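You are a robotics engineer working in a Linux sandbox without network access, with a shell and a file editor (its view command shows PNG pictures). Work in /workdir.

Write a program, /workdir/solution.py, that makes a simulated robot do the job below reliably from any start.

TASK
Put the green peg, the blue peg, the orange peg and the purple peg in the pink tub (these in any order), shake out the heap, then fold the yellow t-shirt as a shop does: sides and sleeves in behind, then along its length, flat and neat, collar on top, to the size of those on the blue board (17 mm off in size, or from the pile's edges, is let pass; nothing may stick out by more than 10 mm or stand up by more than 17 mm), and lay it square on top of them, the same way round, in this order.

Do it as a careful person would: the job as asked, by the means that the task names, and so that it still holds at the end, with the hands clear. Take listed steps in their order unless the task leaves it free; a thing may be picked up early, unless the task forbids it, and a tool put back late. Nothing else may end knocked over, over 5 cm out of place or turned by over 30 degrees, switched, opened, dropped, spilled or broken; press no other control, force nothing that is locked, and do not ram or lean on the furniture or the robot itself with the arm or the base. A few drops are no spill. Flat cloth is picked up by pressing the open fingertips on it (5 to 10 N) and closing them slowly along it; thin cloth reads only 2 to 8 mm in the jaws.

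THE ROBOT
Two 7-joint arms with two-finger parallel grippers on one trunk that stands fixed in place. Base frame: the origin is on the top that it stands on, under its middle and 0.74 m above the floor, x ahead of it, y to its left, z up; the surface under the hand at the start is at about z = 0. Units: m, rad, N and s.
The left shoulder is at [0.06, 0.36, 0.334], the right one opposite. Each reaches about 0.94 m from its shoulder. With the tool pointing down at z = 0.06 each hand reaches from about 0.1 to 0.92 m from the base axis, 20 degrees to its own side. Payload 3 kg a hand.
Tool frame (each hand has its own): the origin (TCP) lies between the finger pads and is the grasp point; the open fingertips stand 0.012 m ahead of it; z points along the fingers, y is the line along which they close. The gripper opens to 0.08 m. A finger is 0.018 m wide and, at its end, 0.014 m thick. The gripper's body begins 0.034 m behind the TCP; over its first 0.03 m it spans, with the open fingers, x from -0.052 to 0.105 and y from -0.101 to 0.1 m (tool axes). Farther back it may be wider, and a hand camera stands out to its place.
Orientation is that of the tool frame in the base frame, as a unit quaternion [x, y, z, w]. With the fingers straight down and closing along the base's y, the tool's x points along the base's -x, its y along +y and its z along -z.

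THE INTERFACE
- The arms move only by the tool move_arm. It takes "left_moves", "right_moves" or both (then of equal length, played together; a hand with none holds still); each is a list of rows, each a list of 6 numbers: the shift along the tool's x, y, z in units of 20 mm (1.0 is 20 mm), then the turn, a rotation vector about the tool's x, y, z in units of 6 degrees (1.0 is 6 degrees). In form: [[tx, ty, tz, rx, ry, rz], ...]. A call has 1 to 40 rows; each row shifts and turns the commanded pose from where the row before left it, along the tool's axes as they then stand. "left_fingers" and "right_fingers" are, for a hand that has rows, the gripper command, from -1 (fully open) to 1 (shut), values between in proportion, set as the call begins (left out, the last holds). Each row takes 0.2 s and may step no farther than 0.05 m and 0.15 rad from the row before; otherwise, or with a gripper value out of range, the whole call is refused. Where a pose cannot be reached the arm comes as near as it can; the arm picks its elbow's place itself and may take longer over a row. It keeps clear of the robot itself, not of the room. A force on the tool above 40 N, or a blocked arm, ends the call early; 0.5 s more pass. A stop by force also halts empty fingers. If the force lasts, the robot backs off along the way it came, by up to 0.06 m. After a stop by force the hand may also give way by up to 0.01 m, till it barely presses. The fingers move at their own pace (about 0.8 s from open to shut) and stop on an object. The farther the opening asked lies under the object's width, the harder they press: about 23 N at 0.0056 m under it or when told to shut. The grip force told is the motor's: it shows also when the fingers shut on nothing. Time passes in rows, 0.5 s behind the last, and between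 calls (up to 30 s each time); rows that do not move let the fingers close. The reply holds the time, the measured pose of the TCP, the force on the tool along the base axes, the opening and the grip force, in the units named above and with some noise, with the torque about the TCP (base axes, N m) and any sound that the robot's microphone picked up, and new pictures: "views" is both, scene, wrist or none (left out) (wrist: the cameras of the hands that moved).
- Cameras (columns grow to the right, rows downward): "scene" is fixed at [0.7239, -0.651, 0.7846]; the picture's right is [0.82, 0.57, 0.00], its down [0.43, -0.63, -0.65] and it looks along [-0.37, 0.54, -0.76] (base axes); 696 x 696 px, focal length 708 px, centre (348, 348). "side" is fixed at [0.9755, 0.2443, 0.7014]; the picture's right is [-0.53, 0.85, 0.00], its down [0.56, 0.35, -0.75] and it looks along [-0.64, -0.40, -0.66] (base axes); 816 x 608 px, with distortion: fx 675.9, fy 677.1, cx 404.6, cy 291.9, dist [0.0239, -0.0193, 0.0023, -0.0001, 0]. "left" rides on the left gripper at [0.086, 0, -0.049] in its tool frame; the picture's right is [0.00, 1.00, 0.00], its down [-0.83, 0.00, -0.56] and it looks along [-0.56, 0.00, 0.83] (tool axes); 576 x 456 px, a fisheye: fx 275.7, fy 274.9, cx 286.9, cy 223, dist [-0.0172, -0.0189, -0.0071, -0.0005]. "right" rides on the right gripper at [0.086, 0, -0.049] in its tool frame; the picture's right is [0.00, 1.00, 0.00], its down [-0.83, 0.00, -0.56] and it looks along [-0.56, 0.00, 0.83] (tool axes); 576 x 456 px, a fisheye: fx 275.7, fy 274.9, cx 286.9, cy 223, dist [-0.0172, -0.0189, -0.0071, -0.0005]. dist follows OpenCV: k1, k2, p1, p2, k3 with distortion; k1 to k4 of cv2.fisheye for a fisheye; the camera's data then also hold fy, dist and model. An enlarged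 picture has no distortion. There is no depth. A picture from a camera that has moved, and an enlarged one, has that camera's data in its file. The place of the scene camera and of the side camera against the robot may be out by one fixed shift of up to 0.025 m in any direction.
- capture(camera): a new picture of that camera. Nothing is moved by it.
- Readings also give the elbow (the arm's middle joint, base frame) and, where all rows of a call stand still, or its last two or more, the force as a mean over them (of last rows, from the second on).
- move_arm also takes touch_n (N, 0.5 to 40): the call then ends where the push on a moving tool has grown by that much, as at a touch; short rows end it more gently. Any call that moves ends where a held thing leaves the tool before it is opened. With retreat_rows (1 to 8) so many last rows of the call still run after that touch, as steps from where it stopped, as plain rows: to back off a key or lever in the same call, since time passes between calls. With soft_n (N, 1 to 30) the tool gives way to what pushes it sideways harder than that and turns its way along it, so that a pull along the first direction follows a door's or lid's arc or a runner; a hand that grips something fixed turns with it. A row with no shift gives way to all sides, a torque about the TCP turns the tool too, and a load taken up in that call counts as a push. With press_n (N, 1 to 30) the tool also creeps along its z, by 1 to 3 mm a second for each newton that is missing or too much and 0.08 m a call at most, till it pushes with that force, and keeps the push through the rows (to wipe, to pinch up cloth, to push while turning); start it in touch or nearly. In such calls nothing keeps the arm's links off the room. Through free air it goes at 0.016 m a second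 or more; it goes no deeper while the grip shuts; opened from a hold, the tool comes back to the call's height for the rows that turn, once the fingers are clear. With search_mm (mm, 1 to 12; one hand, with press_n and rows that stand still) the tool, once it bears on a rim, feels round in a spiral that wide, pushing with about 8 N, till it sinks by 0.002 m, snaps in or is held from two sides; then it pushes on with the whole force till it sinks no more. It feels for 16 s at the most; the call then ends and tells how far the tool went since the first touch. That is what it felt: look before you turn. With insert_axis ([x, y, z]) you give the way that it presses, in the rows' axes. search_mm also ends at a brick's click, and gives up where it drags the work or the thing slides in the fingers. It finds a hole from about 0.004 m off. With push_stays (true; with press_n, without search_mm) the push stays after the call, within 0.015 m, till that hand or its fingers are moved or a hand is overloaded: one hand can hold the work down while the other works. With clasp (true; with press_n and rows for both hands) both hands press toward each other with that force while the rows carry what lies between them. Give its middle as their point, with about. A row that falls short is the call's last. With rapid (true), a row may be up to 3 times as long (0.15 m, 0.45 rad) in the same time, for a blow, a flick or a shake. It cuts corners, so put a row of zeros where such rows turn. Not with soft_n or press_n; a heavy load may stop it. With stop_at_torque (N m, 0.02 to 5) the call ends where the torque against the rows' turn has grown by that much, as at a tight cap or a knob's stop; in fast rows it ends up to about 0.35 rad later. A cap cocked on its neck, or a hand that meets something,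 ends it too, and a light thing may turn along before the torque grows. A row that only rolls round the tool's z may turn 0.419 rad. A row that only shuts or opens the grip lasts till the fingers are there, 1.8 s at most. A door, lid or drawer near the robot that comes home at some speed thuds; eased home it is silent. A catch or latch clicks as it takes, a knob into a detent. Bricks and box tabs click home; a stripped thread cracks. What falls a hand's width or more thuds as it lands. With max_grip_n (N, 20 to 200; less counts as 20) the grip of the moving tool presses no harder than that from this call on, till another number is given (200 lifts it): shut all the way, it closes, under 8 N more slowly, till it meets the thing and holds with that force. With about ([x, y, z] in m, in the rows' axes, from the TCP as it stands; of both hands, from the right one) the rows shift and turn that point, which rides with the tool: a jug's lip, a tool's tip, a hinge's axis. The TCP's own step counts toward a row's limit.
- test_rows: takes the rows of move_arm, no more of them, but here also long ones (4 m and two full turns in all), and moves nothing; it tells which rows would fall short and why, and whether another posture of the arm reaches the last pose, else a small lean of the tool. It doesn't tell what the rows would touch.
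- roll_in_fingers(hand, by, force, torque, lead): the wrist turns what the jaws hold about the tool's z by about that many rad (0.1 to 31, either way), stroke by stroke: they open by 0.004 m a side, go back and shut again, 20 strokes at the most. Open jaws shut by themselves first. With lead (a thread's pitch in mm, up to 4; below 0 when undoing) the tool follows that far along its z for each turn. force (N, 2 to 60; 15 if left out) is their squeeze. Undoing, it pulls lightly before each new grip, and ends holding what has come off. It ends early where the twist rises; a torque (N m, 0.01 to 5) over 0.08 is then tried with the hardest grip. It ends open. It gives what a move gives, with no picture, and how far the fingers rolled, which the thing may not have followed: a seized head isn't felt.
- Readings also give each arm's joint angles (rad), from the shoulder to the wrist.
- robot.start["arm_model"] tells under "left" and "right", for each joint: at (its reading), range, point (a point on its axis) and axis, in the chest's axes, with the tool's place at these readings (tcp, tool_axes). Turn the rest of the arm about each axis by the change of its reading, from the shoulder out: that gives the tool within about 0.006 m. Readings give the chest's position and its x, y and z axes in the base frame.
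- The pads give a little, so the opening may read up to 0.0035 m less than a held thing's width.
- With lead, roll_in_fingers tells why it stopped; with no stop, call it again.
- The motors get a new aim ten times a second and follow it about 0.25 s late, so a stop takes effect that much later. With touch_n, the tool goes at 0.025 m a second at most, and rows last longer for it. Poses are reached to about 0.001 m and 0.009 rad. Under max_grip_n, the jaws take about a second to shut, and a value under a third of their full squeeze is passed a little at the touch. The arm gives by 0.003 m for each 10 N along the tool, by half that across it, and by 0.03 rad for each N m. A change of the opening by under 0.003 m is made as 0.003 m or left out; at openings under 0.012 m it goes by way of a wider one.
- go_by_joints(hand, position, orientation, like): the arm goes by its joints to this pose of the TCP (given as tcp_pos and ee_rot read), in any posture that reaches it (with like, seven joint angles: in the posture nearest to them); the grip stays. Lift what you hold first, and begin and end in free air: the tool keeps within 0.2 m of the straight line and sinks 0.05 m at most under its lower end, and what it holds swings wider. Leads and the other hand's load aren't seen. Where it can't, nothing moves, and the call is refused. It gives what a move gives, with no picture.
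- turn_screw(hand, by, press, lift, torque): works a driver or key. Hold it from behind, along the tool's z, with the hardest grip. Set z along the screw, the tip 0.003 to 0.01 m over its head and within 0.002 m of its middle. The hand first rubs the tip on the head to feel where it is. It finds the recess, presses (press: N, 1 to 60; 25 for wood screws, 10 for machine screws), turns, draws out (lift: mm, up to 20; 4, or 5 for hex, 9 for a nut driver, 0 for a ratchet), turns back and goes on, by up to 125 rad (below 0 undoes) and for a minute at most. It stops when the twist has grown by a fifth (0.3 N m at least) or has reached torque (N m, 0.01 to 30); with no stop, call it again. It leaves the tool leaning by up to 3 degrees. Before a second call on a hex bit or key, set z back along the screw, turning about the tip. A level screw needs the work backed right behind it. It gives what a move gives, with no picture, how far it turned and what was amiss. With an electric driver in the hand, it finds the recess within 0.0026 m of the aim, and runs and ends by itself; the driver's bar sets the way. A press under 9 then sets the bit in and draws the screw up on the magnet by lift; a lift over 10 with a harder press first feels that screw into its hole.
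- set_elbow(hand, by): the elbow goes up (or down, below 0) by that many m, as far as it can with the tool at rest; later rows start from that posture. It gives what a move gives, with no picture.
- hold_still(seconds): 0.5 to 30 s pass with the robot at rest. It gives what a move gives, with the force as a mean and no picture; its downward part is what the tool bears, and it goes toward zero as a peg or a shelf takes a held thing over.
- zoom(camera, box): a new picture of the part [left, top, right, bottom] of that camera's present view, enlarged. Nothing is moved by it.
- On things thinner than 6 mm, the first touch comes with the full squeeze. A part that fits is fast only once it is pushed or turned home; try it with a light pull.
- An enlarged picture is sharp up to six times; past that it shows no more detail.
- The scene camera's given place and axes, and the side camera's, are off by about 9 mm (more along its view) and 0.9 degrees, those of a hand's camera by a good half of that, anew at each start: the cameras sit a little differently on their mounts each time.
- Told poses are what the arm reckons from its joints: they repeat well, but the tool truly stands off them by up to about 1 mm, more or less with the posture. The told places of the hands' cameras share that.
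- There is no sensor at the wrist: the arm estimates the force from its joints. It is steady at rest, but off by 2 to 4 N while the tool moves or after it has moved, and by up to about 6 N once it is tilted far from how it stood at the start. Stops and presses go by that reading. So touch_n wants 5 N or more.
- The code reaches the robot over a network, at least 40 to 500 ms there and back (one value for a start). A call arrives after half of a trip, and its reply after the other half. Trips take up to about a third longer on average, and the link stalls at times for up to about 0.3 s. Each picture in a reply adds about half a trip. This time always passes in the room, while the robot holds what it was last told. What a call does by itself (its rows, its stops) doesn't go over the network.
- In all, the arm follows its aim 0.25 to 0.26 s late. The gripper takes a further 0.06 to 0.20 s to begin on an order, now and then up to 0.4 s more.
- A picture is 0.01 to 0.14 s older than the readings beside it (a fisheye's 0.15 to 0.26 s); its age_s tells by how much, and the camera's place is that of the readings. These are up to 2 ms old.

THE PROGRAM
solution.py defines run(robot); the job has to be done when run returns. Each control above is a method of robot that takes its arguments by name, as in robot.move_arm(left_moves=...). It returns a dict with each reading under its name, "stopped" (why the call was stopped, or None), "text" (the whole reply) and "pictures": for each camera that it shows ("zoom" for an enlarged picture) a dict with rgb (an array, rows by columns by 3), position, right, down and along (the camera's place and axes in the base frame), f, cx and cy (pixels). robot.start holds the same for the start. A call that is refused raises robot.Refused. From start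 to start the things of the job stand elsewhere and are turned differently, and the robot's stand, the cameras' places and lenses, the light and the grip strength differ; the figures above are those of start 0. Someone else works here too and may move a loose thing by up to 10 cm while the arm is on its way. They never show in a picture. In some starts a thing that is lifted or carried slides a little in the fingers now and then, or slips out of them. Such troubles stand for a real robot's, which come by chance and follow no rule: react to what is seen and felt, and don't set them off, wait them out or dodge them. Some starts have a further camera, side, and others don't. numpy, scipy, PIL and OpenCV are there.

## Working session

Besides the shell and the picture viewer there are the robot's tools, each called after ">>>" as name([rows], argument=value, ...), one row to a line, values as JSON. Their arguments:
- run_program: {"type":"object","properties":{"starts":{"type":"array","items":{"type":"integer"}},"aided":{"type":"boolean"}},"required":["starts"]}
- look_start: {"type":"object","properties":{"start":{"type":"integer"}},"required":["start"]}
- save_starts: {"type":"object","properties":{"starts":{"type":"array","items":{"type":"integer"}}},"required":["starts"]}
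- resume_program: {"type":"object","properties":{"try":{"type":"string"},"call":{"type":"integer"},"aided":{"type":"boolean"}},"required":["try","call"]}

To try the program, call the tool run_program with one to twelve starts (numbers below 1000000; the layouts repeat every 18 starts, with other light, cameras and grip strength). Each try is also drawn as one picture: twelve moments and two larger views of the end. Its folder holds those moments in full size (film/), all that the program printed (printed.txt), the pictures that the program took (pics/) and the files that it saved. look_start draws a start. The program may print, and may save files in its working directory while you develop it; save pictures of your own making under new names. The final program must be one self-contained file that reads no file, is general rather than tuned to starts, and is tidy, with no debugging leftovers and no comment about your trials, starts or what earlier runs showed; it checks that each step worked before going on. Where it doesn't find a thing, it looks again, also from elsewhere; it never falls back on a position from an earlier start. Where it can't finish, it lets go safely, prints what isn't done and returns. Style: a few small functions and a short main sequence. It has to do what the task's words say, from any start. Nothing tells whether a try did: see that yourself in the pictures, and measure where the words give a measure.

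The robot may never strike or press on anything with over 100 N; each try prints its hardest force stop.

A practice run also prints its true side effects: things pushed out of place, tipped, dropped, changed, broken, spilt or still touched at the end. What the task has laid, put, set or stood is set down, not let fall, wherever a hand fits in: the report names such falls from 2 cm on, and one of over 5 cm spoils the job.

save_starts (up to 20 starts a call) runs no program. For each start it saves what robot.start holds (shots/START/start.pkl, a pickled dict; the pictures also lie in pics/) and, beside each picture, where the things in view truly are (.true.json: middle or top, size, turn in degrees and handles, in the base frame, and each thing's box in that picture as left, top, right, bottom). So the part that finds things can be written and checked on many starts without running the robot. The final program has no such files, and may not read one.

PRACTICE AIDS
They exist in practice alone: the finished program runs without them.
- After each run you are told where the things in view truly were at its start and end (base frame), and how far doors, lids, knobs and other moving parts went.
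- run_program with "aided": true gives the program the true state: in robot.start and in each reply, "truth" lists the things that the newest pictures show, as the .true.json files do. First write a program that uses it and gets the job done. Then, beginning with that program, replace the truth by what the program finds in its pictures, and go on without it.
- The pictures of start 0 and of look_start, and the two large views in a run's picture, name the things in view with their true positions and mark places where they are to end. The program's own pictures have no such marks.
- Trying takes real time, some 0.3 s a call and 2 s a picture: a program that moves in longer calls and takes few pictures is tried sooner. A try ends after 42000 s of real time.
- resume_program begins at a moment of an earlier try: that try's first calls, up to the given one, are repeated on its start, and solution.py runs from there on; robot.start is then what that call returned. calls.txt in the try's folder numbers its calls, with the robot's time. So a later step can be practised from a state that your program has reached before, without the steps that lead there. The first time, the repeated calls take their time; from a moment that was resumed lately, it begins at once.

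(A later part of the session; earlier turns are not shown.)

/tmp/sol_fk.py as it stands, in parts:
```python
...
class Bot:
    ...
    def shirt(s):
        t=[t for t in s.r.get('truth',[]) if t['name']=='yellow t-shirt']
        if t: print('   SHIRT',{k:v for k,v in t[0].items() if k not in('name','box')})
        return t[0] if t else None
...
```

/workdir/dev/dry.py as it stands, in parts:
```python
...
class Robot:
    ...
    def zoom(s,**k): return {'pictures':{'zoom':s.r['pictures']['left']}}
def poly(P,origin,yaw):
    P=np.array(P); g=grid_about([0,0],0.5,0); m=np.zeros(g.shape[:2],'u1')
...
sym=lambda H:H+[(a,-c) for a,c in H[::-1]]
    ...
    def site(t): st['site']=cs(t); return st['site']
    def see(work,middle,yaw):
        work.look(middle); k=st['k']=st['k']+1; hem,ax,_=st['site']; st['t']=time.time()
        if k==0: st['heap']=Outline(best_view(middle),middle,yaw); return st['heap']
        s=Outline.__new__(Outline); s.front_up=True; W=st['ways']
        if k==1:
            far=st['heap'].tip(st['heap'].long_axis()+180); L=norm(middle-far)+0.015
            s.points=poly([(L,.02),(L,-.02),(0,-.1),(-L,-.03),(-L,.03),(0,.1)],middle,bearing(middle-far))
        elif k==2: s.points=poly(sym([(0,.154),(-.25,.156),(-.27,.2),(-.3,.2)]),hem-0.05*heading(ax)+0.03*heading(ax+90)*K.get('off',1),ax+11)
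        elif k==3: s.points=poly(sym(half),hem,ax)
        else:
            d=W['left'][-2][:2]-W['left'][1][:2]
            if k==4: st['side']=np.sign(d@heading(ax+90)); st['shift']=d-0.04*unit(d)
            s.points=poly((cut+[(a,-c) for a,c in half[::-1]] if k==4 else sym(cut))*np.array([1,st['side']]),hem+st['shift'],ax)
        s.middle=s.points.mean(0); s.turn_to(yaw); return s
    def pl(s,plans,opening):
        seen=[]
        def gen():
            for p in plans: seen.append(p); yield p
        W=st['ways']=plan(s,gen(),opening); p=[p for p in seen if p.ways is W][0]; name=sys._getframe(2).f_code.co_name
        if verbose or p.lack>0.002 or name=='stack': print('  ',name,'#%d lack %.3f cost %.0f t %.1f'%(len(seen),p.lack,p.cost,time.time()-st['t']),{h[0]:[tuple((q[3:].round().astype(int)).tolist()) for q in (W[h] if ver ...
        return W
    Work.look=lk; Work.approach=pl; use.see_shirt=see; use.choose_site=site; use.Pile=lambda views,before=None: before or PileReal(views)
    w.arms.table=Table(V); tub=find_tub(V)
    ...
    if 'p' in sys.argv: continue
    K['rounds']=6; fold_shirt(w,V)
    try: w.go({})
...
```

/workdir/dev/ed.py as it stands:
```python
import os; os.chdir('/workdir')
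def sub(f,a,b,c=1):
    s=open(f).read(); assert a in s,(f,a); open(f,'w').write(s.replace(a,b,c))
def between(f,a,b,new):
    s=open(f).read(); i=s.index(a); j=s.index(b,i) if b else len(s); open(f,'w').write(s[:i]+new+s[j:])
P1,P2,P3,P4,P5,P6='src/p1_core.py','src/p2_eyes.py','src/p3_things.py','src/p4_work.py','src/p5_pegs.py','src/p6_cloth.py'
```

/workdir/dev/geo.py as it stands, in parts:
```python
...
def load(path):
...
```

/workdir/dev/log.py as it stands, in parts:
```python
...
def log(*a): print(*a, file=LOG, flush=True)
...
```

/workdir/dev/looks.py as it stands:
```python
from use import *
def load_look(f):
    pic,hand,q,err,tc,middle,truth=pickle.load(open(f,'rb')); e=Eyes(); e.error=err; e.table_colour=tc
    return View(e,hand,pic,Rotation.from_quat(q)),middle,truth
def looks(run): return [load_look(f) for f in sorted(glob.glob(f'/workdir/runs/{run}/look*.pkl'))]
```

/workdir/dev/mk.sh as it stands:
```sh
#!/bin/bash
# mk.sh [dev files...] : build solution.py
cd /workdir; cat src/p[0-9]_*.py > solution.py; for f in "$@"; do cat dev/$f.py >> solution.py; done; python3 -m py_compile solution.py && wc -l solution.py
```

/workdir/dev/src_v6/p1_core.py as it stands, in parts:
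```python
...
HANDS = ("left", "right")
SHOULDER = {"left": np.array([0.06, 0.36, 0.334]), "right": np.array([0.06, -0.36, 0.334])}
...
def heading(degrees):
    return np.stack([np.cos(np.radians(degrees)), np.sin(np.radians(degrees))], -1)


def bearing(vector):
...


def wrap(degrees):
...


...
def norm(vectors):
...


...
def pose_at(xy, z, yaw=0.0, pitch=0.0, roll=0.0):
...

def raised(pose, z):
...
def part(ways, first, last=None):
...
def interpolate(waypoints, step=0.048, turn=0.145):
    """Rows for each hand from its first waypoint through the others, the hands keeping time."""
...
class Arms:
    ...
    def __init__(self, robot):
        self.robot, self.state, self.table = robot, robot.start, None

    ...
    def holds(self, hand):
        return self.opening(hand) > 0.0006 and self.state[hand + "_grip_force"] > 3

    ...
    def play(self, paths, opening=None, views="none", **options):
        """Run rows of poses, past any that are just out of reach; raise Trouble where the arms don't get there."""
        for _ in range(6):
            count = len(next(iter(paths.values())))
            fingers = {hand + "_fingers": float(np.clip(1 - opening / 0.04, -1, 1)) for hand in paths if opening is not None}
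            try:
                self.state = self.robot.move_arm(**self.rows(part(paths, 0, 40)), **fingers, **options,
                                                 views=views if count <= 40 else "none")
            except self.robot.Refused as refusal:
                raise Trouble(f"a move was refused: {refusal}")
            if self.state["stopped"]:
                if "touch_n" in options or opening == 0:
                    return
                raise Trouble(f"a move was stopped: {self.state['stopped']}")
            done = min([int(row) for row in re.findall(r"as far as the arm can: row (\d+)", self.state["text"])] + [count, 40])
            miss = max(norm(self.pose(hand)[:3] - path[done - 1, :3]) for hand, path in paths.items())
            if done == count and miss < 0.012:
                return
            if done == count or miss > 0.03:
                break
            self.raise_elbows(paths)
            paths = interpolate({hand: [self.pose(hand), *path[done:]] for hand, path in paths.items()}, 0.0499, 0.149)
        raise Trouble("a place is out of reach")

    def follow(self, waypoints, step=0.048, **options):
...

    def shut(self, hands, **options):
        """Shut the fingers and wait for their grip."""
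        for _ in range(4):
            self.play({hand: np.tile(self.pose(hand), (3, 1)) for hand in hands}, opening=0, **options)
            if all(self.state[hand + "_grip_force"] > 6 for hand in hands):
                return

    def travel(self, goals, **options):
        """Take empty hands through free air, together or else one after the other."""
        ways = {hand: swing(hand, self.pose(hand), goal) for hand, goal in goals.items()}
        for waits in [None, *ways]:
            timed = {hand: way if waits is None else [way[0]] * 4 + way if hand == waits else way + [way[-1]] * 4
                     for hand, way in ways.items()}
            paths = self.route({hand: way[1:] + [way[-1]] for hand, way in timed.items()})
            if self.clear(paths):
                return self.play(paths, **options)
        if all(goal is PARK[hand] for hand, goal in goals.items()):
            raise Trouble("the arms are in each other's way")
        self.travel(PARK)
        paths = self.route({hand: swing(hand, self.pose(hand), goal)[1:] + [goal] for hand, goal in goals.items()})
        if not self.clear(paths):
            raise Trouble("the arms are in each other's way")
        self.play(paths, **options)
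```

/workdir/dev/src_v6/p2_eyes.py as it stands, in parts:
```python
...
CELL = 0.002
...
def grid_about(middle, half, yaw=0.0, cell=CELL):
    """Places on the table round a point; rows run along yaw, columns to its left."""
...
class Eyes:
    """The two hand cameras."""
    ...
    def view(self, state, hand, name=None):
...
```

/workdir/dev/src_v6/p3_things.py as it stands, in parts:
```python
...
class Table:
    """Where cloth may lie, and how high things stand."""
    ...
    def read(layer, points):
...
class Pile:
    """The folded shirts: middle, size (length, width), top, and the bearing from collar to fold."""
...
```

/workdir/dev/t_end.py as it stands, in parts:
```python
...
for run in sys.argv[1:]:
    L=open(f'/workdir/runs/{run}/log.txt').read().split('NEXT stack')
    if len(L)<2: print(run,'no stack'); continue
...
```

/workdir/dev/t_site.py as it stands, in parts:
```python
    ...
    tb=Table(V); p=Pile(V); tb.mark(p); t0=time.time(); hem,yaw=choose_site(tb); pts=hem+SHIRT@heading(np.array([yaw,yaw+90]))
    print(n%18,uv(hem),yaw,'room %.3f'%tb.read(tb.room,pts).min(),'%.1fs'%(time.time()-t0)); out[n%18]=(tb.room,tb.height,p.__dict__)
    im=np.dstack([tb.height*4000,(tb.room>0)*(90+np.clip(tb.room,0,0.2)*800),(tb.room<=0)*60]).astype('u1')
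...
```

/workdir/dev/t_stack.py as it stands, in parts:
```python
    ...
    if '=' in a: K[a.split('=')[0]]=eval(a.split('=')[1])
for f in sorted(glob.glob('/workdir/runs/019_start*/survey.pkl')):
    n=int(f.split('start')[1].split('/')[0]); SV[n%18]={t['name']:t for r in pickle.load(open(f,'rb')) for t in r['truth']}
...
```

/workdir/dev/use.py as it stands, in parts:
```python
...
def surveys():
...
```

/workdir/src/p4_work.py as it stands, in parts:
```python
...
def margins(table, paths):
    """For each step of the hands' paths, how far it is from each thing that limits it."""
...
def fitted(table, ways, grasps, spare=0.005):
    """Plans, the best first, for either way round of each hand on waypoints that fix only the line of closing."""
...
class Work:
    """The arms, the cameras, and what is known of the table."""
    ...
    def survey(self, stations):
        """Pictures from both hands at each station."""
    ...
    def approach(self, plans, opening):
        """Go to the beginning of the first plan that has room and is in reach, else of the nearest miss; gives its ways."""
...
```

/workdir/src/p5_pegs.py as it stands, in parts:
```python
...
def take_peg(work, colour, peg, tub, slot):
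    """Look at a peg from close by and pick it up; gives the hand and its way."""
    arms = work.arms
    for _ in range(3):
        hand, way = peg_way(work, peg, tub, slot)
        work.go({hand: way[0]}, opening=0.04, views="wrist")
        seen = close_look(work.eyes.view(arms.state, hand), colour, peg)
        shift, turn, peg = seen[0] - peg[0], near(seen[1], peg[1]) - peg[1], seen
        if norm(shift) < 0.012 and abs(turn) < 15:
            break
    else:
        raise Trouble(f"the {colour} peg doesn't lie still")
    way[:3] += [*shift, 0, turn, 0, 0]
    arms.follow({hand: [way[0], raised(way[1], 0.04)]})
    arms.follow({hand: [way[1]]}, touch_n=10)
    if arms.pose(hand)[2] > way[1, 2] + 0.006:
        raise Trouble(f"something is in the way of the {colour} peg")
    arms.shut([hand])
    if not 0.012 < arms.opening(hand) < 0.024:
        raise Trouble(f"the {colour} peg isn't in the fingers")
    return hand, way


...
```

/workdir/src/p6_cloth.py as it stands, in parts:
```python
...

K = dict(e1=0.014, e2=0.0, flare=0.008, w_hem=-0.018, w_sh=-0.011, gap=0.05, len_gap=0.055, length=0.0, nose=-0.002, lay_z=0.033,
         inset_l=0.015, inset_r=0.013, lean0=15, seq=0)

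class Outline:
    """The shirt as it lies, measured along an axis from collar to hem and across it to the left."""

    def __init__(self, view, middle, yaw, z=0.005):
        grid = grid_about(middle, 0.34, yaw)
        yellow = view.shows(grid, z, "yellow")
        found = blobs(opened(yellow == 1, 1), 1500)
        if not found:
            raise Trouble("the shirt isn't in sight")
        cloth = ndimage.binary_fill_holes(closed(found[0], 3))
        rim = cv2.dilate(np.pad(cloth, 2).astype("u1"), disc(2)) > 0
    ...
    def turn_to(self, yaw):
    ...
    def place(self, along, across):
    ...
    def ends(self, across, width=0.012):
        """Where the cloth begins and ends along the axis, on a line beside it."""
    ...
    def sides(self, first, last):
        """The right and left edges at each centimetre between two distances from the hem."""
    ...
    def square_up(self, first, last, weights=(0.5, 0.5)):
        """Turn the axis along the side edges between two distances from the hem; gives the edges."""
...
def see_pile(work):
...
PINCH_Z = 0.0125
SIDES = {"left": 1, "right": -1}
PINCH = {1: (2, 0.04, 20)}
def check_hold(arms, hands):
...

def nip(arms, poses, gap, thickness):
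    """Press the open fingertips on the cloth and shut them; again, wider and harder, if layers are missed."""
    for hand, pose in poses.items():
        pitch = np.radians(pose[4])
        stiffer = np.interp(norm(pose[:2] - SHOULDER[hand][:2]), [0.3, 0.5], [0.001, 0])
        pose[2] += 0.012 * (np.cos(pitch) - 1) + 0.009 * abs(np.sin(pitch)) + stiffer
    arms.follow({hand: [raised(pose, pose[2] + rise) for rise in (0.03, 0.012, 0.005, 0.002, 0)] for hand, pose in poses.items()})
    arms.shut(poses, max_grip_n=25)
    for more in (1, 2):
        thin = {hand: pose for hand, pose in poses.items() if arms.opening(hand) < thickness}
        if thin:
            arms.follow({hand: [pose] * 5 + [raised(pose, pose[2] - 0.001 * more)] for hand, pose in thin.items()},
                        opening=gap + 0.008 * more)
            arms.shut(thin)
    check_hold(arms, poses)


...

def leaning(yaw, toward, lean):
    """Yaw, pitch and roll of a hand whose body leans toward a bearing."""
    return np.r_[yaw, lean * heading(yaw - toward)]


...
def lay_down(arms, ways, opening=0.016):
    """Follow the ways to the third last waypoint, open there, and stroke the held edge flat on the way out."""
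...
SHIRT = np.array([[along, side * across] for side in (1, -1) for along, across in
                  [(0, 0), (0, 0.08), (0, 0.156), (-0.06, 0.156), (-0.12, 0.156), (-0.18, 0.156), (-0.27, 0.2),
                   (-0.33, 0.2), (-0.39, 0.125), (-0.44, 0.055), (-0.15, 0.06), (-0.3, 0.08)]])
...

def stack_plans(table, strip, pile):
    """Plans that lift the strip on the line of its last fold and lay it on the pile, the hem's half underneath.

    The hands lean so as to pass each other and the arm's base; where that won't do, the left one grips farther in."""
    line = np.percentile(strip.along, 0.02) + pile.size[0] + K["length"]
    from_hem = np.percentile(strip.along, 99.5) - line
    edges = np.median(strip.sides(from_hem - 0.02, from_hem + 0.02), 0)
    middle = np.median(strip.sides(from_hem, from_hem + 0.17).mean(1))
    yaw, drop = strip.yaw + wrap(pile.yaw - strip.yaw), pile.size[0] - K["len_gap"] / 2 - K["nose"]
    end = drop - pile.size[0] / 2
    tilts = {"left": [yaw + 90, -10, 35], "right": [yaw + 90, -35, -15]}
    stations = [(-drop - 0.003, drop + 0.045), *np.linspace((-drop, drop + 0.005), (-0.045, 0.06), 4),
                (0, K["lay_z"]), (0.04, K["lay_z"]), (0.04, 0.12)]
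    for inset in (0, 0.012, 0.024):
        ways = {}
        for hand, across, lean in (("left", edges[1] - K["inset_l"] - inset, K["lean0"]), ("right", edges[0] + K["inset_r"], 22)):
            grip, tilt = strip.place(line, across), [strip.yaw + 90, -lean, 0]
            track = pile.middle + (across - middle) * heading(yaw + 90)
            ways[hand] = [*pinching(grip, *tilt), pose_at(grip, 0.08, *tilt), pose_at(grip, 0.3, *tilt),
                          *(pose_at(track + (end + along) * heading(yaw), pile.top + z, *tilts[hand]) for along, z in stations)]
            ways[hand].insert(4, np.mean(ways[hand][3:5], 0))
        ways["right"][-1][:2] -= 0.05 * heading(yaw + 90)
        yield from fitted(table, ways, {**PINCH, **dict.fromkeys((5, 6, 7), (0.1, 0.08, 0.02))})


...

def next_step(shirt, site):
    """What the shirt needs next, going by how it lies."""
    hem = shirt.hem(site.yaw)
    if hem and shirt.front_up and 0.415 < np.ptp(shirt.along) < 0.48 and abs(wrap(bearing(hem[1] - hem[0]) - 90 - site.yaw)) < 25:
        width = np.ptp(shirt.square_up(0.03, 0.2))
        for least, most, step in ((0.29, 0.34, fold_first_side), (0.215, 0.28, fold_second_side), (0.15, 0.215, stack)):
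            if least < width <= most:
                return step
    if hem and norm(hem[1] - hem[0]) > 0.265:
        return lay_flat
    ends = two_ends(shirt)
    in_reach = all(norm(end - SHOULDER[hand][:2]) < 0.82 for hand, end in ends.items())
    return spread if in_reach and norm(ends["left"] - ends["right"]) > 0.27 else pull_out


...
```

View /workdir/dev/v/a.jpg

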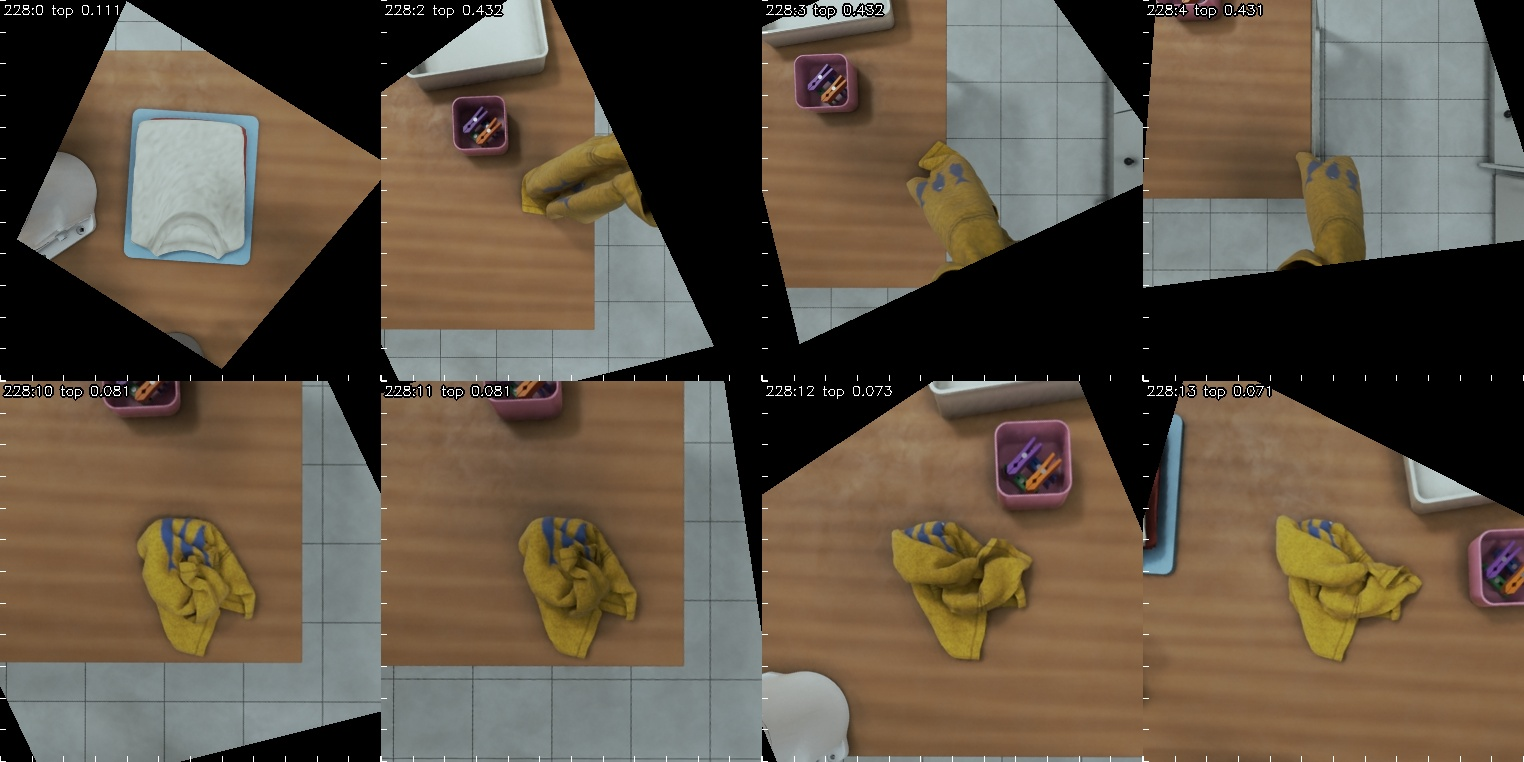

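```bash
cd /workdir; for s in 216 218 220 225 229; do ls runs/021_start$s/pics/*.png | tail -14 | sed 's/.*\///' | tr '\n' ' '; echo; done; cat dev/sheet.py; python3 - <<'E'
import glob,cv2,numpy as np,json
ims=[]
for s in (216,218,220,225):
    fs=sorted(glob.glob(f'runs/021_start{s}/pics/*.png')); z=max(i for i,f in enumerate(fs) if 'zoom' in f)
    c=[]
    for f in fs[z+1:]:
        if 'scene' in f or 'side' in f: continue
        im=cv2.imread(f); h=cv2.cvtColor(im,cv2.COLOR_BGR2HSV); m=(h[...,0]>19)&(h[...,0]<32)&(h[...,1]>160); c.append((m.sum(),f,im,m))
    for n,f,im,m in sorted(c,key=lambda x:-x[0])[:2]:
        if n<500: continue
        y,x=np.median(np.nonzero(m),1).astype(int); x=np.clip(x,170,406); y=np.clip(y,110,346); t=cv2.resize(im[y-110:y+110,x-170:x+170],None,fx=1.6,fy=1.6); cv2.putText(t,f[14:17]+f[-14:],(3,14),0,.5,(255,255,255),1); ims.append(t)
ims+=[ims[0]*0]*(-len(ims)%3)
cv2.imwrite('dev/v/a.jpg',np.vstack([np.hstack(ims[i:i+3]) for i in range(0,len(ims),3)]))
E
```

```text
127_right.png 127_scene.png 128_left.png 128_right.png 128_scene.png 130_left.png 130_right.png 131_zoom.png 132_left.png 132_right.png 132_scene.png 133_left.png 133_right.png 133_scene.png 
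128_right.png 128_scene.png 129_left.png 129_right.png 129_scene.png 131_left.png 131_right.png 132_zoom.png 133_left.png 133_right.png 133_scene.png 134_left.png 134_right.png 134_scene.png 
132_right.png 132_scene.png 133_left.png 133_right.png 133_scene.png 135_left.png 135_right.png 136_zoom.png 137_left.png 137_right.png 137_scene.png 138_left.png 138_right.png 138_scene.png 
131_right.png 131_scene.png 132_left.png 132_right.png 132_scene.png 134_left.png 134_right.png 135_zoom.png 136_left.png 136_right.png 136_scene.png 137_left.png 137_right.png 137_scene.png 
129_right.png 129_scene.png 130_left.png 130_right.png 130_scene.png 132_left.png 132_right.png 133_zoom.png 134_left.png 134_right.png 134_scene.png 135_left.png 135_right.png 135_scene.png 
import sys,cv2,numpy as np,glob,os
# usage: sheet.py out cols height files...
out,cols,H=sys.argv[1],int(sys.argv[2]),int(sys.argv[3]); ims=[]
for f in sys.argv[4:]:
    im=cv2.imread(f)
    if im is None: print('missing',f); continue
    im=cv2.resize(im,(int(im.shape[1]*H/im.shape[0]),H),interpolation=cv2.INTER_AREA)
    p=f.split('/'); lab=(p[-3].split('_')[0]+' ' if len(p)>2 and p[-2] in('pics','film') else (p[-2]+' ' if len(p)>1 else ''))+p[-1][:-4]
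    cv2.putText(im,lab,(3,14),0,.45,(0,0,0),3); cv2.putText(im,lab,(3,14),0,.45,(255,255,255),1); ims.append(im)
rows=[np.hstack(ims[i:i+cols]) for i in range(0,len(ims),cols)]
W=max(r.shape[1] for r in rows)
cv2.imwrite(out,np.vstack([np.pad(r,((0,0),(0,W-r.shape[1]),(0,0))) for r in rows]),[1,90])
```

View /workdir/dev/v/a.jpg

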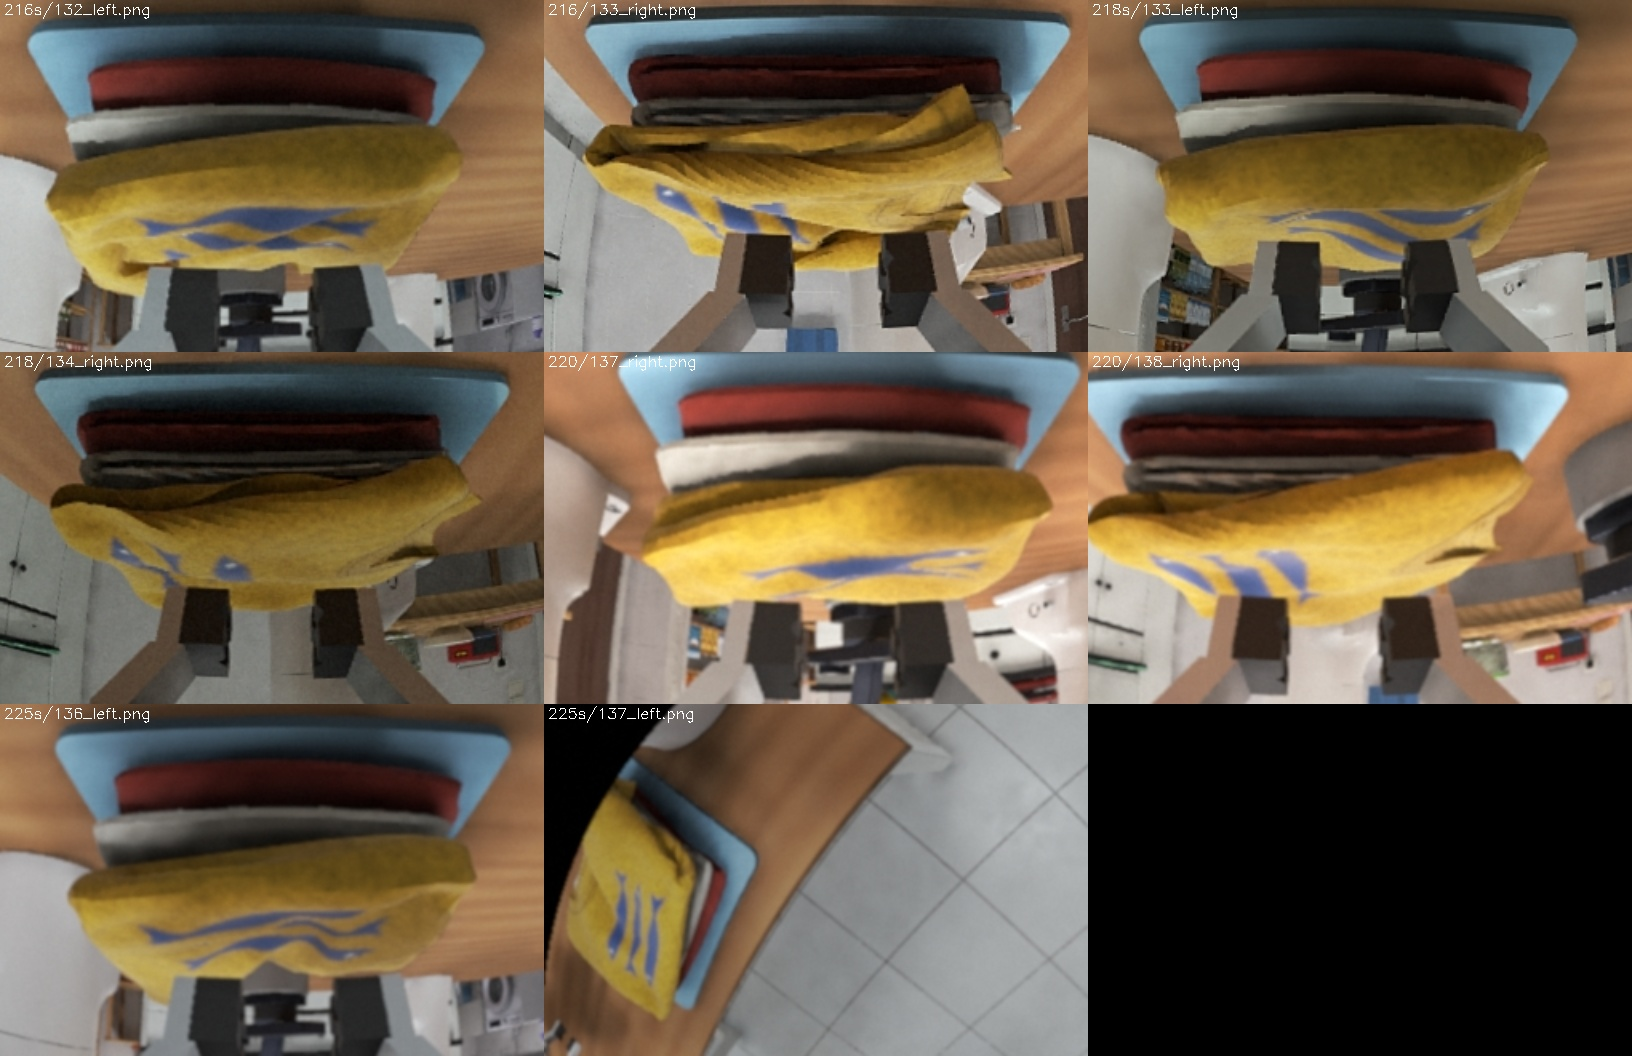

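```bash
cd /workdir; cp -r src dev/src_v7; PYTHONPATH=dev python3 - <<'E'
from ed import *
def rep(f,a,b):
    s=open(f).read(); assert s.count(a)==1,(a,s.count(a)); open(f,'w').write(s.replace(a,b))
def span(f,a,b,new):
    s=open(f).read(); i=s.index(a); j=s.index(b,i) if b else len(s); open(f,'w').write(s[:i]+new+s[j:])
rep(P1,'self.robot, self.state, self.table = robot, robot.start, None','self.robot, self.state, self.table, self.closed = robot, robot.start, None, set()')
rep(P1,'return self.opening(hand) > 0.0006 and self.state[hand + "_grip_force"] > 3','return hand in self.closed and self.opening(hand) > 0.0006')
rep(P1,'''don't get there."""
        for _ in range(6):''','''don't get there."""
        if opening is not None:
            self.closed = self.closed | set(paths) if opening == 0 else self.closed - set(paths)
        for _ in range(6):''')
span(P1,'    def shut(self','    def travel(','''    def shut(self, shifts, **options):
        """Shut the fingers, each hand making its shift meanwhile, and wait for their grip."""
        for shares in (np.linspace(0.2, 1, 5) if np.any(list(shifts.values())) else np.zeros(3), np.zeros(3), np.zeros(3)):
            self.play({hand: self.pose(hand) + np.outer(shares, np.r_[shift, 0, 0, 0, 0]) for hand, shift in shifts.items()},
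                      opening=0, **options)
            if all(self.state[hand + "_grip_force"] > 6 for hand in shifts):
                return

''')
rep(P5,'arms.shut([hand])','arms.shut({hand: (0, 0)})')
span(P6,'K = dict(','\n\nclass Outline','''K = dict(e1=0.014, e2=0.0, flare=0.008, w_hem=-0.016, w_sh=-0.013, gap=0.05, len_gap=0.055, length=0.002, lift=0.185, twist=38, run=0.215,
         lay_z=0.033, drag_z=0.1, bite=0.026, set_z=0.028, thick=0.0015, sweep=0.035)
''')
span(P6,'def nip(','def leaning(','''def nip(arms, poses, gap, thickness, shifts):
    """Press the open fingertips on the cloth and shut them; again, wider and harder, if layers are missed."""
    for hand, pose in poses.items():
        pitch = np.radians(pose[4])
        stiffer = np.interp(norm(pose[:2] - SHOULDER[hand][:2]), [0.3, 0.5], [0.001, 0])
        pose[2] += 0.012 * (np.cos(pitch) - 1) + 0.009 * abs(np.sin(pitch)) + stiffer
    arms.follow({hand: [raised(pose, pose[2] + rise) for rise in (0.03, 0.012, 0.005, 0.002, 0)] for hand, pose in poses.items()})
    arms.shut(shifts, max_grip_n=25)
    for more in (1, 2):
        thin = {hand: pose for hand, pose in poses.items() if arms.opening(hand) < thickness}
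        if thin:
            arms.follow({hand: [*np.linspace(arms.pose(hand), pose, 5), raised(pose, pose[2] - 0.001 * more)]
                         for hand, pose in thin.items()}, opening=gap + 0.008 * more)
            arms.shut({hand: shifts[hand] for hand in thin})
    check_hold(arms, poses)


def pinch(work, plans, gap, thickness=0.0006):
    """Pinch the cloth as the first fit plan begins; gives the rest of its ways.

    Where a way goes on at the same height, the hand makes that step as it shuts, and so scoops up an edge."""
    ways = work.approach(plans, gap)
    shifts = {hand: (way[2] - way[1])[:2] * (way[2, 2] == way[1, 2]) for hand, way in ways.items()}
    nip(work.arms, {hand: way[1].copy() for hand, way in ways.items()}, gap, thickness, shifts)
    return part(ways, 3 if np.any(list(shifts.values())) else 2)


''')
span(P6,'def stack_plans(','def next_step(','''def length_plans(table, strip, pile):
    """Plans that lift the strip on the line of its last fold till its ends barely touch, and lay it over its hem.

    The hands lean outward as they lift, which keeps the sides tucked in. The shirt ends beside the pile."""
    right, left = strip.square_up(0.03, 0.38)
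    line, (along, across) = np.percentile(strip.along, 0.02) + pile.size[0] + K["length"], strip.axes
    from_hem = np.percentile(strip.along, 99.5) - line
    edges = np.median(strip.sides(from_hem - 0.02, from_hem + 0.02), 0)
    abreast = (strip.place(line, (left + right) / 2) - pile.middle) @ heading(pile.yaw) + K["run"] - 0.085
    for back, aside in itertools.product(np.unique(np.clip([abreast, 0.11], 0.04, 0.11)), (0, 0.02, 0.04)):
        ways = {}
        for (hand, side), edge in zip(SIDES.items(), edges[::-1]):
            grip = strip.place(line, edge - side * 0.015)
            top = grip - back * along - aside * across
            stations = [(grip, 0.1, 14), (grip, PINCH_Z, 14), (grip, 0.06, 22), (top, K["lift"], K["twist"]),
                        (top + 0.06 * along, K["lift"] - 0.005, K["twist"]), (top + (K["run"] - 0.04) * along, 0.06, 28),
                        (top + K["run"] * along, K["lay_z"], 18), (top + (K["run"] + 0.04) * along, K["lay_z"], 18),
                        (top + (K["run"] + 0.04) * along, 0.12, 18)]
            ways[hand] = [pose_at(point, z, *leaning(strip.yaw + 90, strip.yaw + 90 * side, lean)) for point, z, lean in stations]
        yield from fitted(table, ways, {**PINCH, **dict.fromkeys((3, 4), (0.3, 0.1, 0.1)), **dict.fromkeys((6, 7), (0.3, 0.04, 0.1))})


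def fold_length(work, strip, site):
    """Fold the strip along its length, the hem's half underneath."""
    ways = pinch(work, length_plans(work.table, strip, work.pile), K["len_gap"], 0.004)
    lay_down(work.arms, ways, 0.02)
    return np.mean([way[-3, :2] for way in ways.values()], 0) - 0.085 * strip.axes[0]


def stack_plans(table, packet, pile, gap):
    """Plans that take the folded shirt by the edge toward the pile and draw it up onto it, the rest trailing.

    The hands take that edge's two ends; where the right one doesn't reach, the left one takes its middle."""
    right, left = packet.square_up(0.03, 0.17)
    middle = np.array([np.percentile(packet.along, [0.02, 99.5]).mean(), (left + right) / 2])
    shoulder, fold = packet.ends(left - 0.022)
    turn, start = wrap(pile.yaw - packet.yaw), packet.place(*middle)
    sideways = (pile.middle - start) @ heading(pile.yaw + 90) * heading(pile.yaw + 90)

    def way(grip, outward):
        def at(share, z, out=0.004):
            early = min(1, share / 0.6)
            yaw = packet.yaw + early * turn
            centre = start + share * sideways + early * (pile.middle - start - sideways)
            return pose_at(centre + (grip - middle) @ heading(np.array([yaw, yaw + 90])) + out * heading(yaw + outward), z, yaw + outward + 90)

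        low, high, down = PINCH_Z + K["thick"], K["drag_z"], pile.top + K["set_z"]
        return [at(0, 0.1, gap / 2), at(0, low, gap / 2), at(0, low), at(0.03, 0.04), at(0.25, high), at(0.6, high),
                at(0.85, (high + down) / 2), at(1, down), at(1, down, K["sweep"]), at(1, down + 0.07, K["sweep"])]

    firm = {1: (2, 0.1, 20), 2: (2, 0.1, 20), **dict.fromkeys((7, 8), (0.15, 0.04, 0.04))}
    if norm(pile.middle - SHOULDER["right"][:2]) < 0.85:
        yield from fitted(table, {"left": way(np.array([fold - 0.022, left - K["bite"]]), 90),
                                  "right": way(np.array([shoulder + K["bite"], left - 0.022]), 180)}, firm)
    else:
        yield from fitted(table, {"left": way(np.array([middle[0], left - K["bite"]]), 90)}, firm)


def stack(work, packet, site):
    """Draw the folded shirt onto the pile."""
    gap = K["bite"] + 0.02
    lay_down(work.arms, pinch(work, stack_plans(work.table, packet, see_pile(work), gap), gap, 0.003), 0.02)
    return work.pile.middle


''')
span(P6,'def next_step(','    if hem and norm(hem[1]','''def next_step(shirt, site):
    """What the shirt needs next, going by how it lies."""
    hem = shirt.hem(site.yaw)
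    if hem and shirt.front_up and abs(wrap(bearing(hem[1] - hem[0]) - 90 - site.yaw)) < 25:
        length, width = np.ptp(shirt.along), np.ptp(shirt.square_up(0.03, 0.17))
        for shortest, narrowest, widest, step in ((0.415, 0.29, 0.34, fold_first_side), (0.415, 0.215, 0.28, fold_second_side),
                                                  (0.415, 0.15, 0.215, fold_length), (0.2, 0.15, 0.23, stack)):
            if 0 < length - shortest < 0.075 and narrowest < width <= widest:
                return step
''')
E
python3 - <<'E'
s=open('/workdir/dev/dry.py').read()
s=s.replace("""        else:
            d=W['left']""","""        elif k==6: s.points=poly(sym([(0,.088),(-.205,.092),(-.229,.055)]),middle+0.115*heading(ax),ax)
        else:
            d=W['left']""").replace("K['rounds']=6","K['rounds']=7").replace("name=='stack': print","name in('stack','fold_length'): print").replace("W[h][[1,3,7,10]] if name=='stack'","W[h][[1,4,7]] if name in('stack','fold_length')")
s=s.replace("    Work.look=lk;","""    def pl2(s,plans,opening,pl=pl):
        W=pl(s,plans,opening); return W
    Work.look=lk;""")
open('/workdir/dev/dry.py','w').write(s)
E
dev/mk.sh; cd dev; (timeout 500 python3 dry.py 0 2 4 1 5 > o1.txt 2>&1 & timeout 500 python3 dry.py 3 9 11 12 6 > o2.txt 2>&1; wait); cat o1.txt o2.txt
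```

```text
1203 solution.py
0 
   fold_length #1 lack 0.000 cost 0 t 6.2 {'l': [(-40, -14, 0), (-40, -38, 0), (-40, -7, 1)], 'r': [(140, -14, 0), (140, -38, 0), (140, -20, 0)]}
   stack #1 lack 0.000 cost 30 t 12.0 {'l': [(-130, 7, 0), (-133, -12, 2), (-137, -17, -17)], 'r': [(140, -23, 0), (137, -7, 0), (134, -15, 0)]}
   calls 53 time 181
1 
   fold_length #1 lack 0.000 cost 0 t 3.9 {'l': [(-45, -15, 0), (-45, -38, 0), (-45, -18, 0)], 'r': [(135, -12, 0), (135, -38, 0), (135, -18, 0)]}
Looking again: there is no room for the hands.
   calls 47 time 166
2 
   fold_length #1 lack 0.000 cost 0 t 2.4 {'l': [(-45, -14, 0), (-45, -38, 0), (-45, -18, 0)], 'r': [(135, -14, 0), (135, -38, 0), (135, -18, 0)]}
   stack #1 lack 0.000 cost 3 t 1.6 {'l': [(-135, -5, 0), (-139, -9, -3), (-145, -22, -18)], 'r': [(135, 0, 0), (131, -1, -1), (125, -8, -2)]}
   calls 53 time 175
4 
   fold_length #1 lack 0.000 cost 0 t 6.1 {'l': [(-225, 18, 0), (-225, 38, 0), (-225, 18, 0)], 'r': [(135, -17, 0), (135, -38, 0), (135, -18, 0)]}
   stack #1 lack 0.000 cost 4 t 2.3 {'l': [(-135, -5, 0), (-141, -14, -2), (-150, -21, -23)], 'r': [(135, 0, 0), (129, 2, 1), (120, 2, 2)]}
   calls 53 time 183
5 
   fold_length #1 lack 0.000 cost 0 t 4.9 {'l': [(-100, -14, 0), (-100, -38, 0), (-100, -18, 0)], 'r': [(80, -14, 0), (80, -38, 0), (80, -18, 0)]}
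   stack #1 lack 0.000 cost 0 t 0.1 {'l': [(-10, 0, 0), (-13, 0, 0), (-18, 0, 0)]}
   calls 57 time 185
3 
   fold_length #1 lack 0.000 cost 2 t 1.7 {'l': [(-45, -6, 0), (-45, -37, 0), (-45, -16, -1)], 'r': [(-45, 41, 0), (-45, 38, 0), (-45, 22, 0)]}
   stack #1 lack 0.000 cost 6 t 0.9 {'l': [(-135, -6, 0), (-142, -15, -4), (-153, -28, -23)], 'r': [(135, 0, 0), (128, 3, 0), (117, 1, 4)]}
   !! 52 ['look', 'go', 'travel'] right (np.float64(-0.008), 'body', 10, [0.1, 0.19, 0.22, 90.96, 8.39, 2.04])
   calls 53 time 177
6 
   fold_length #1 lack 0.000 cost 0 t 8.5 {'l': [(-225, 17, 0), (-225, 38, 0), (-225, 17, -4)], 'r': [(135, -17, 0), (135, -38, 0), (135, -18, 0)]}
   !! 44 ['fold_length', 'lay_down', 'follow'] left (np.float64(-0.002), 'reach', 7, [0.49, 0.18, 0.06, -224.93, 16.94, -3.98])
   stack #4 lack 0.003 cost 102 t 8.7 {'l': [(44, 1, 0), (47, 39, -8), (48, 29, 10)], 'r': [(-46, 42, 0), (-47, 9, 17), (-39, 27, 22)]}
   calls 53 time 182
9 
   fold_length #1 lack 0.000 cost 0 t 1.7 {'l': [(-40, -14, 0), (-40, -38, 0), (-40, -15, 1)], 'r': [(140, -14, 0), (140, -38, 0), (140, -18, 0)]}
   stack #1 lack 0.000 cost 6 t 3.4 {'l': [(-130, -6, 0), (-131, -10, -4), (-133, -17, -24)], 'r': [(140, 0, 0), (139, -5, -2), (135, -30, 0)]}
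   calls 53 time 179
11 
   fold_length #1 lack 0.000 cost 0 t 5.9 {'l': [(-220, 18, 0), (-220, 38, 0), (-220, 19, -1)], 'r': [(140, -17, 0), (140, -38, 0), (140, -18, 0)]}
   stack #4 lack 0.022 cost 1092 t 3.2 {'l': [(50, 32, 0), (63, 18, 3), (22, 50, 27)], 'r': [(-40, 5, 0), (-29, -3, 32), (-11, -6, 26)]}
   !! 51 ['stack', 'lay_down', 'follow'] left (np.float64(-0.017), 'body', 6, [0.16, 0.33, 0.08, 1.51, 52.42, 24.76])
   !! 52 ['look', 'go', 'travel'] left (np.float64(-0.004), 'body', 0, [0.16, 0.33, 0.15, 40.74, 45.46, 51.78])
   calls 53 time 185
12 
   fold_length #1 lack 0.000 cost 1 t 0.6 {'l': [(-215, 35, 0), (-215, 38, 0), (-215, 18, 0)], 'r': [(145, -9, 0), (145, -38, 0), (145, -18, 0)]}
   stack #1 lack 0.001 cost 45 t 0.4 {'l': [(-125, 7, 0), (-131, -9, -4), (-139, -17, -25)], 'r': [(145, -23, 0), (139, -9, -1), (131, 4, 3)]}
   calls 53 time 178
```

```bash
cd /workdir; cat > dev/t_new.py <<'E'
from looks import *
import re,time
for a in sys.argv[1:]:
    if '=' in a: K[a.split('=')[0]]=eval(a.split('=')[1])
SV={n%18:S for n,S,T in surveys()}
for f in sorted(glob.glob('/workdir/runs/019_start*/survey.pkl')): SV.setdefault(int(f.split('start')[1].split('/')[0])%18,pickle.load(open(f,'rb')))
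def poly(P,origin,yaw):
    P=np.array(P); g=grid_about([0,0],0.5,0); m=np.zeros(g.shape[:2],'u1')
    cv2.fillPoly(m,[((P-g[0,0])/CELL)[:,::-1].round().astype('i4')],1); return origin+g[m>0]@heading(np.array([yaw,yaw+90]))
sym=lambda H:H+[(a,-c) for a,c in H[::-1]]
def first(plans):
    seen=[]
    for p in plans:
        seen.append(p)
        if p.lack<0.002: return len(seen),p
    return len(seen),min(seen,key=lambda p:p.lack)
def show(name,n,p,idx,tab,t0):
    M=margins(tab,interpolate(p.ways)); k=np.unravel_index(M.argmin(),M.shape)
    print('   ',name,'#%d lack %.3f cost %.0f t %.1f'%(n,p.lack,p.cost,time.time()-t0),['apart','Lreach','Lbody','Lhead','Rreach','Rbody','Rhead'][k[1]],'%d/%d'%(k[0],len(M)),*[h[0]+str([tuple(q[3:].round().astype(int).tolist()) for q in w[idx]]).replace(' ','') for h,w in p.ways.items()],flush=True)
for run in [a for a in sys.argv[1:] if '=' not in a]:
    n=int(run.split('start')[1])%18; e=Eyes(); V=[e.view(r,h) for r in SV[n] for h in HANDS]; pile=Pile(V); tab=Table(V,pile)
    txt=open(f'/workdir/runs/{run}/log.txt').read(); call=int(re.findall(r'\n(\d+) zoom[^\n]*\n(?:[^\n]*SHIRT[^\n]*\n)?   NEXT (?:stack|fold_length)',txt)[0])
    v,m,t=load_look(f'/workdir/runs/{run}/look{call:03d}.pkl'); strip=Outline(v,m,45); strip.square_up(0.03,0.2)
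    t0=time.time(); i,p=first(length_plans(tab,strip,pile)); print(run,n,'pile',pile.middle.round(3),'%.0f'%pile.yaw,'strip %.0f'%strip.yaw); show('len',i,p,[1,4,6],tab,t0)
    end=np.mean([w[-3,:2] for w in p.ways.values()],0)+0.028*strip.axes[0]
    s=Outline.__new__(Outline); s.points=poly(sym([(0,.088),(-.205,.092),(-.229,.055)]),end,strip.yaw); s.turn_to(strip.yaw)
    print('    packet (pile frame)',(heading(np.array([pile.yaw,pile.yaw+90]))@(s.points.mean(0)-pile.middle)).round(3),'room %.3f'%tab.read(tab.room,s.points).min())
    t0=time.time(); i,p=first(stack_plans(tab,s,pile,0.046)); show('stack',i,p,[1,5,7],tab,t0)
E
cd dev; (python3 t_new.py 021_start{216,218,220,225,229} > o1.txt 2>&1 & python3 t_new.py 020_start{198,219,202,207,209,211} > o2.txt 2>&1; wait); cat o1.txt o2.txt
```

```text
Traceback (most recent call last):
  File "/workdir/dev/t_new.py", line 22, in <module>
    txt=open(f'/workdir/runs/{run}/log.txt').read(); call=int(re.findall(r'\n(\d+) zoom[^\n]*\n(?:[^\n]*SHIRT[^\n]*\n)?   NEXT (?:stack|fold_length)',txt)[0])
                                                              ~~~~~~~~~~~~~~~~~~~~~~~~~~~~~~~~~~~~~~~~~~~~~~~~~~~~~~~~~~~~~~~~~~~~~~~~~~~~~~~~~~~~~~~~~~~~^^^
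IndexError: list index out of range
Traceback (most recent call last):
  File "/workdir/dev/t_new.py", line 22, in <module>
    txt=open(f'/workdir/runs/{run}/log.txt').read(); call=int(re.findall(r'\n(\d+) zoom[^\n]*\n(?:[^\n]*SHIRT[^\n]*\n)?   NEXT (?:stack|fold_length)',txt)[0])
                                                              ~~~~~~~~~~~~~~~~~~~~~~~~~~~~~~~~~~~~~~~~~~~~~~~~~~~~~~~~~~~~~~~~~~~~~~~~~~~~~~~~~~~~~~~~~~~~^^^
IndexError: list index out of range
```

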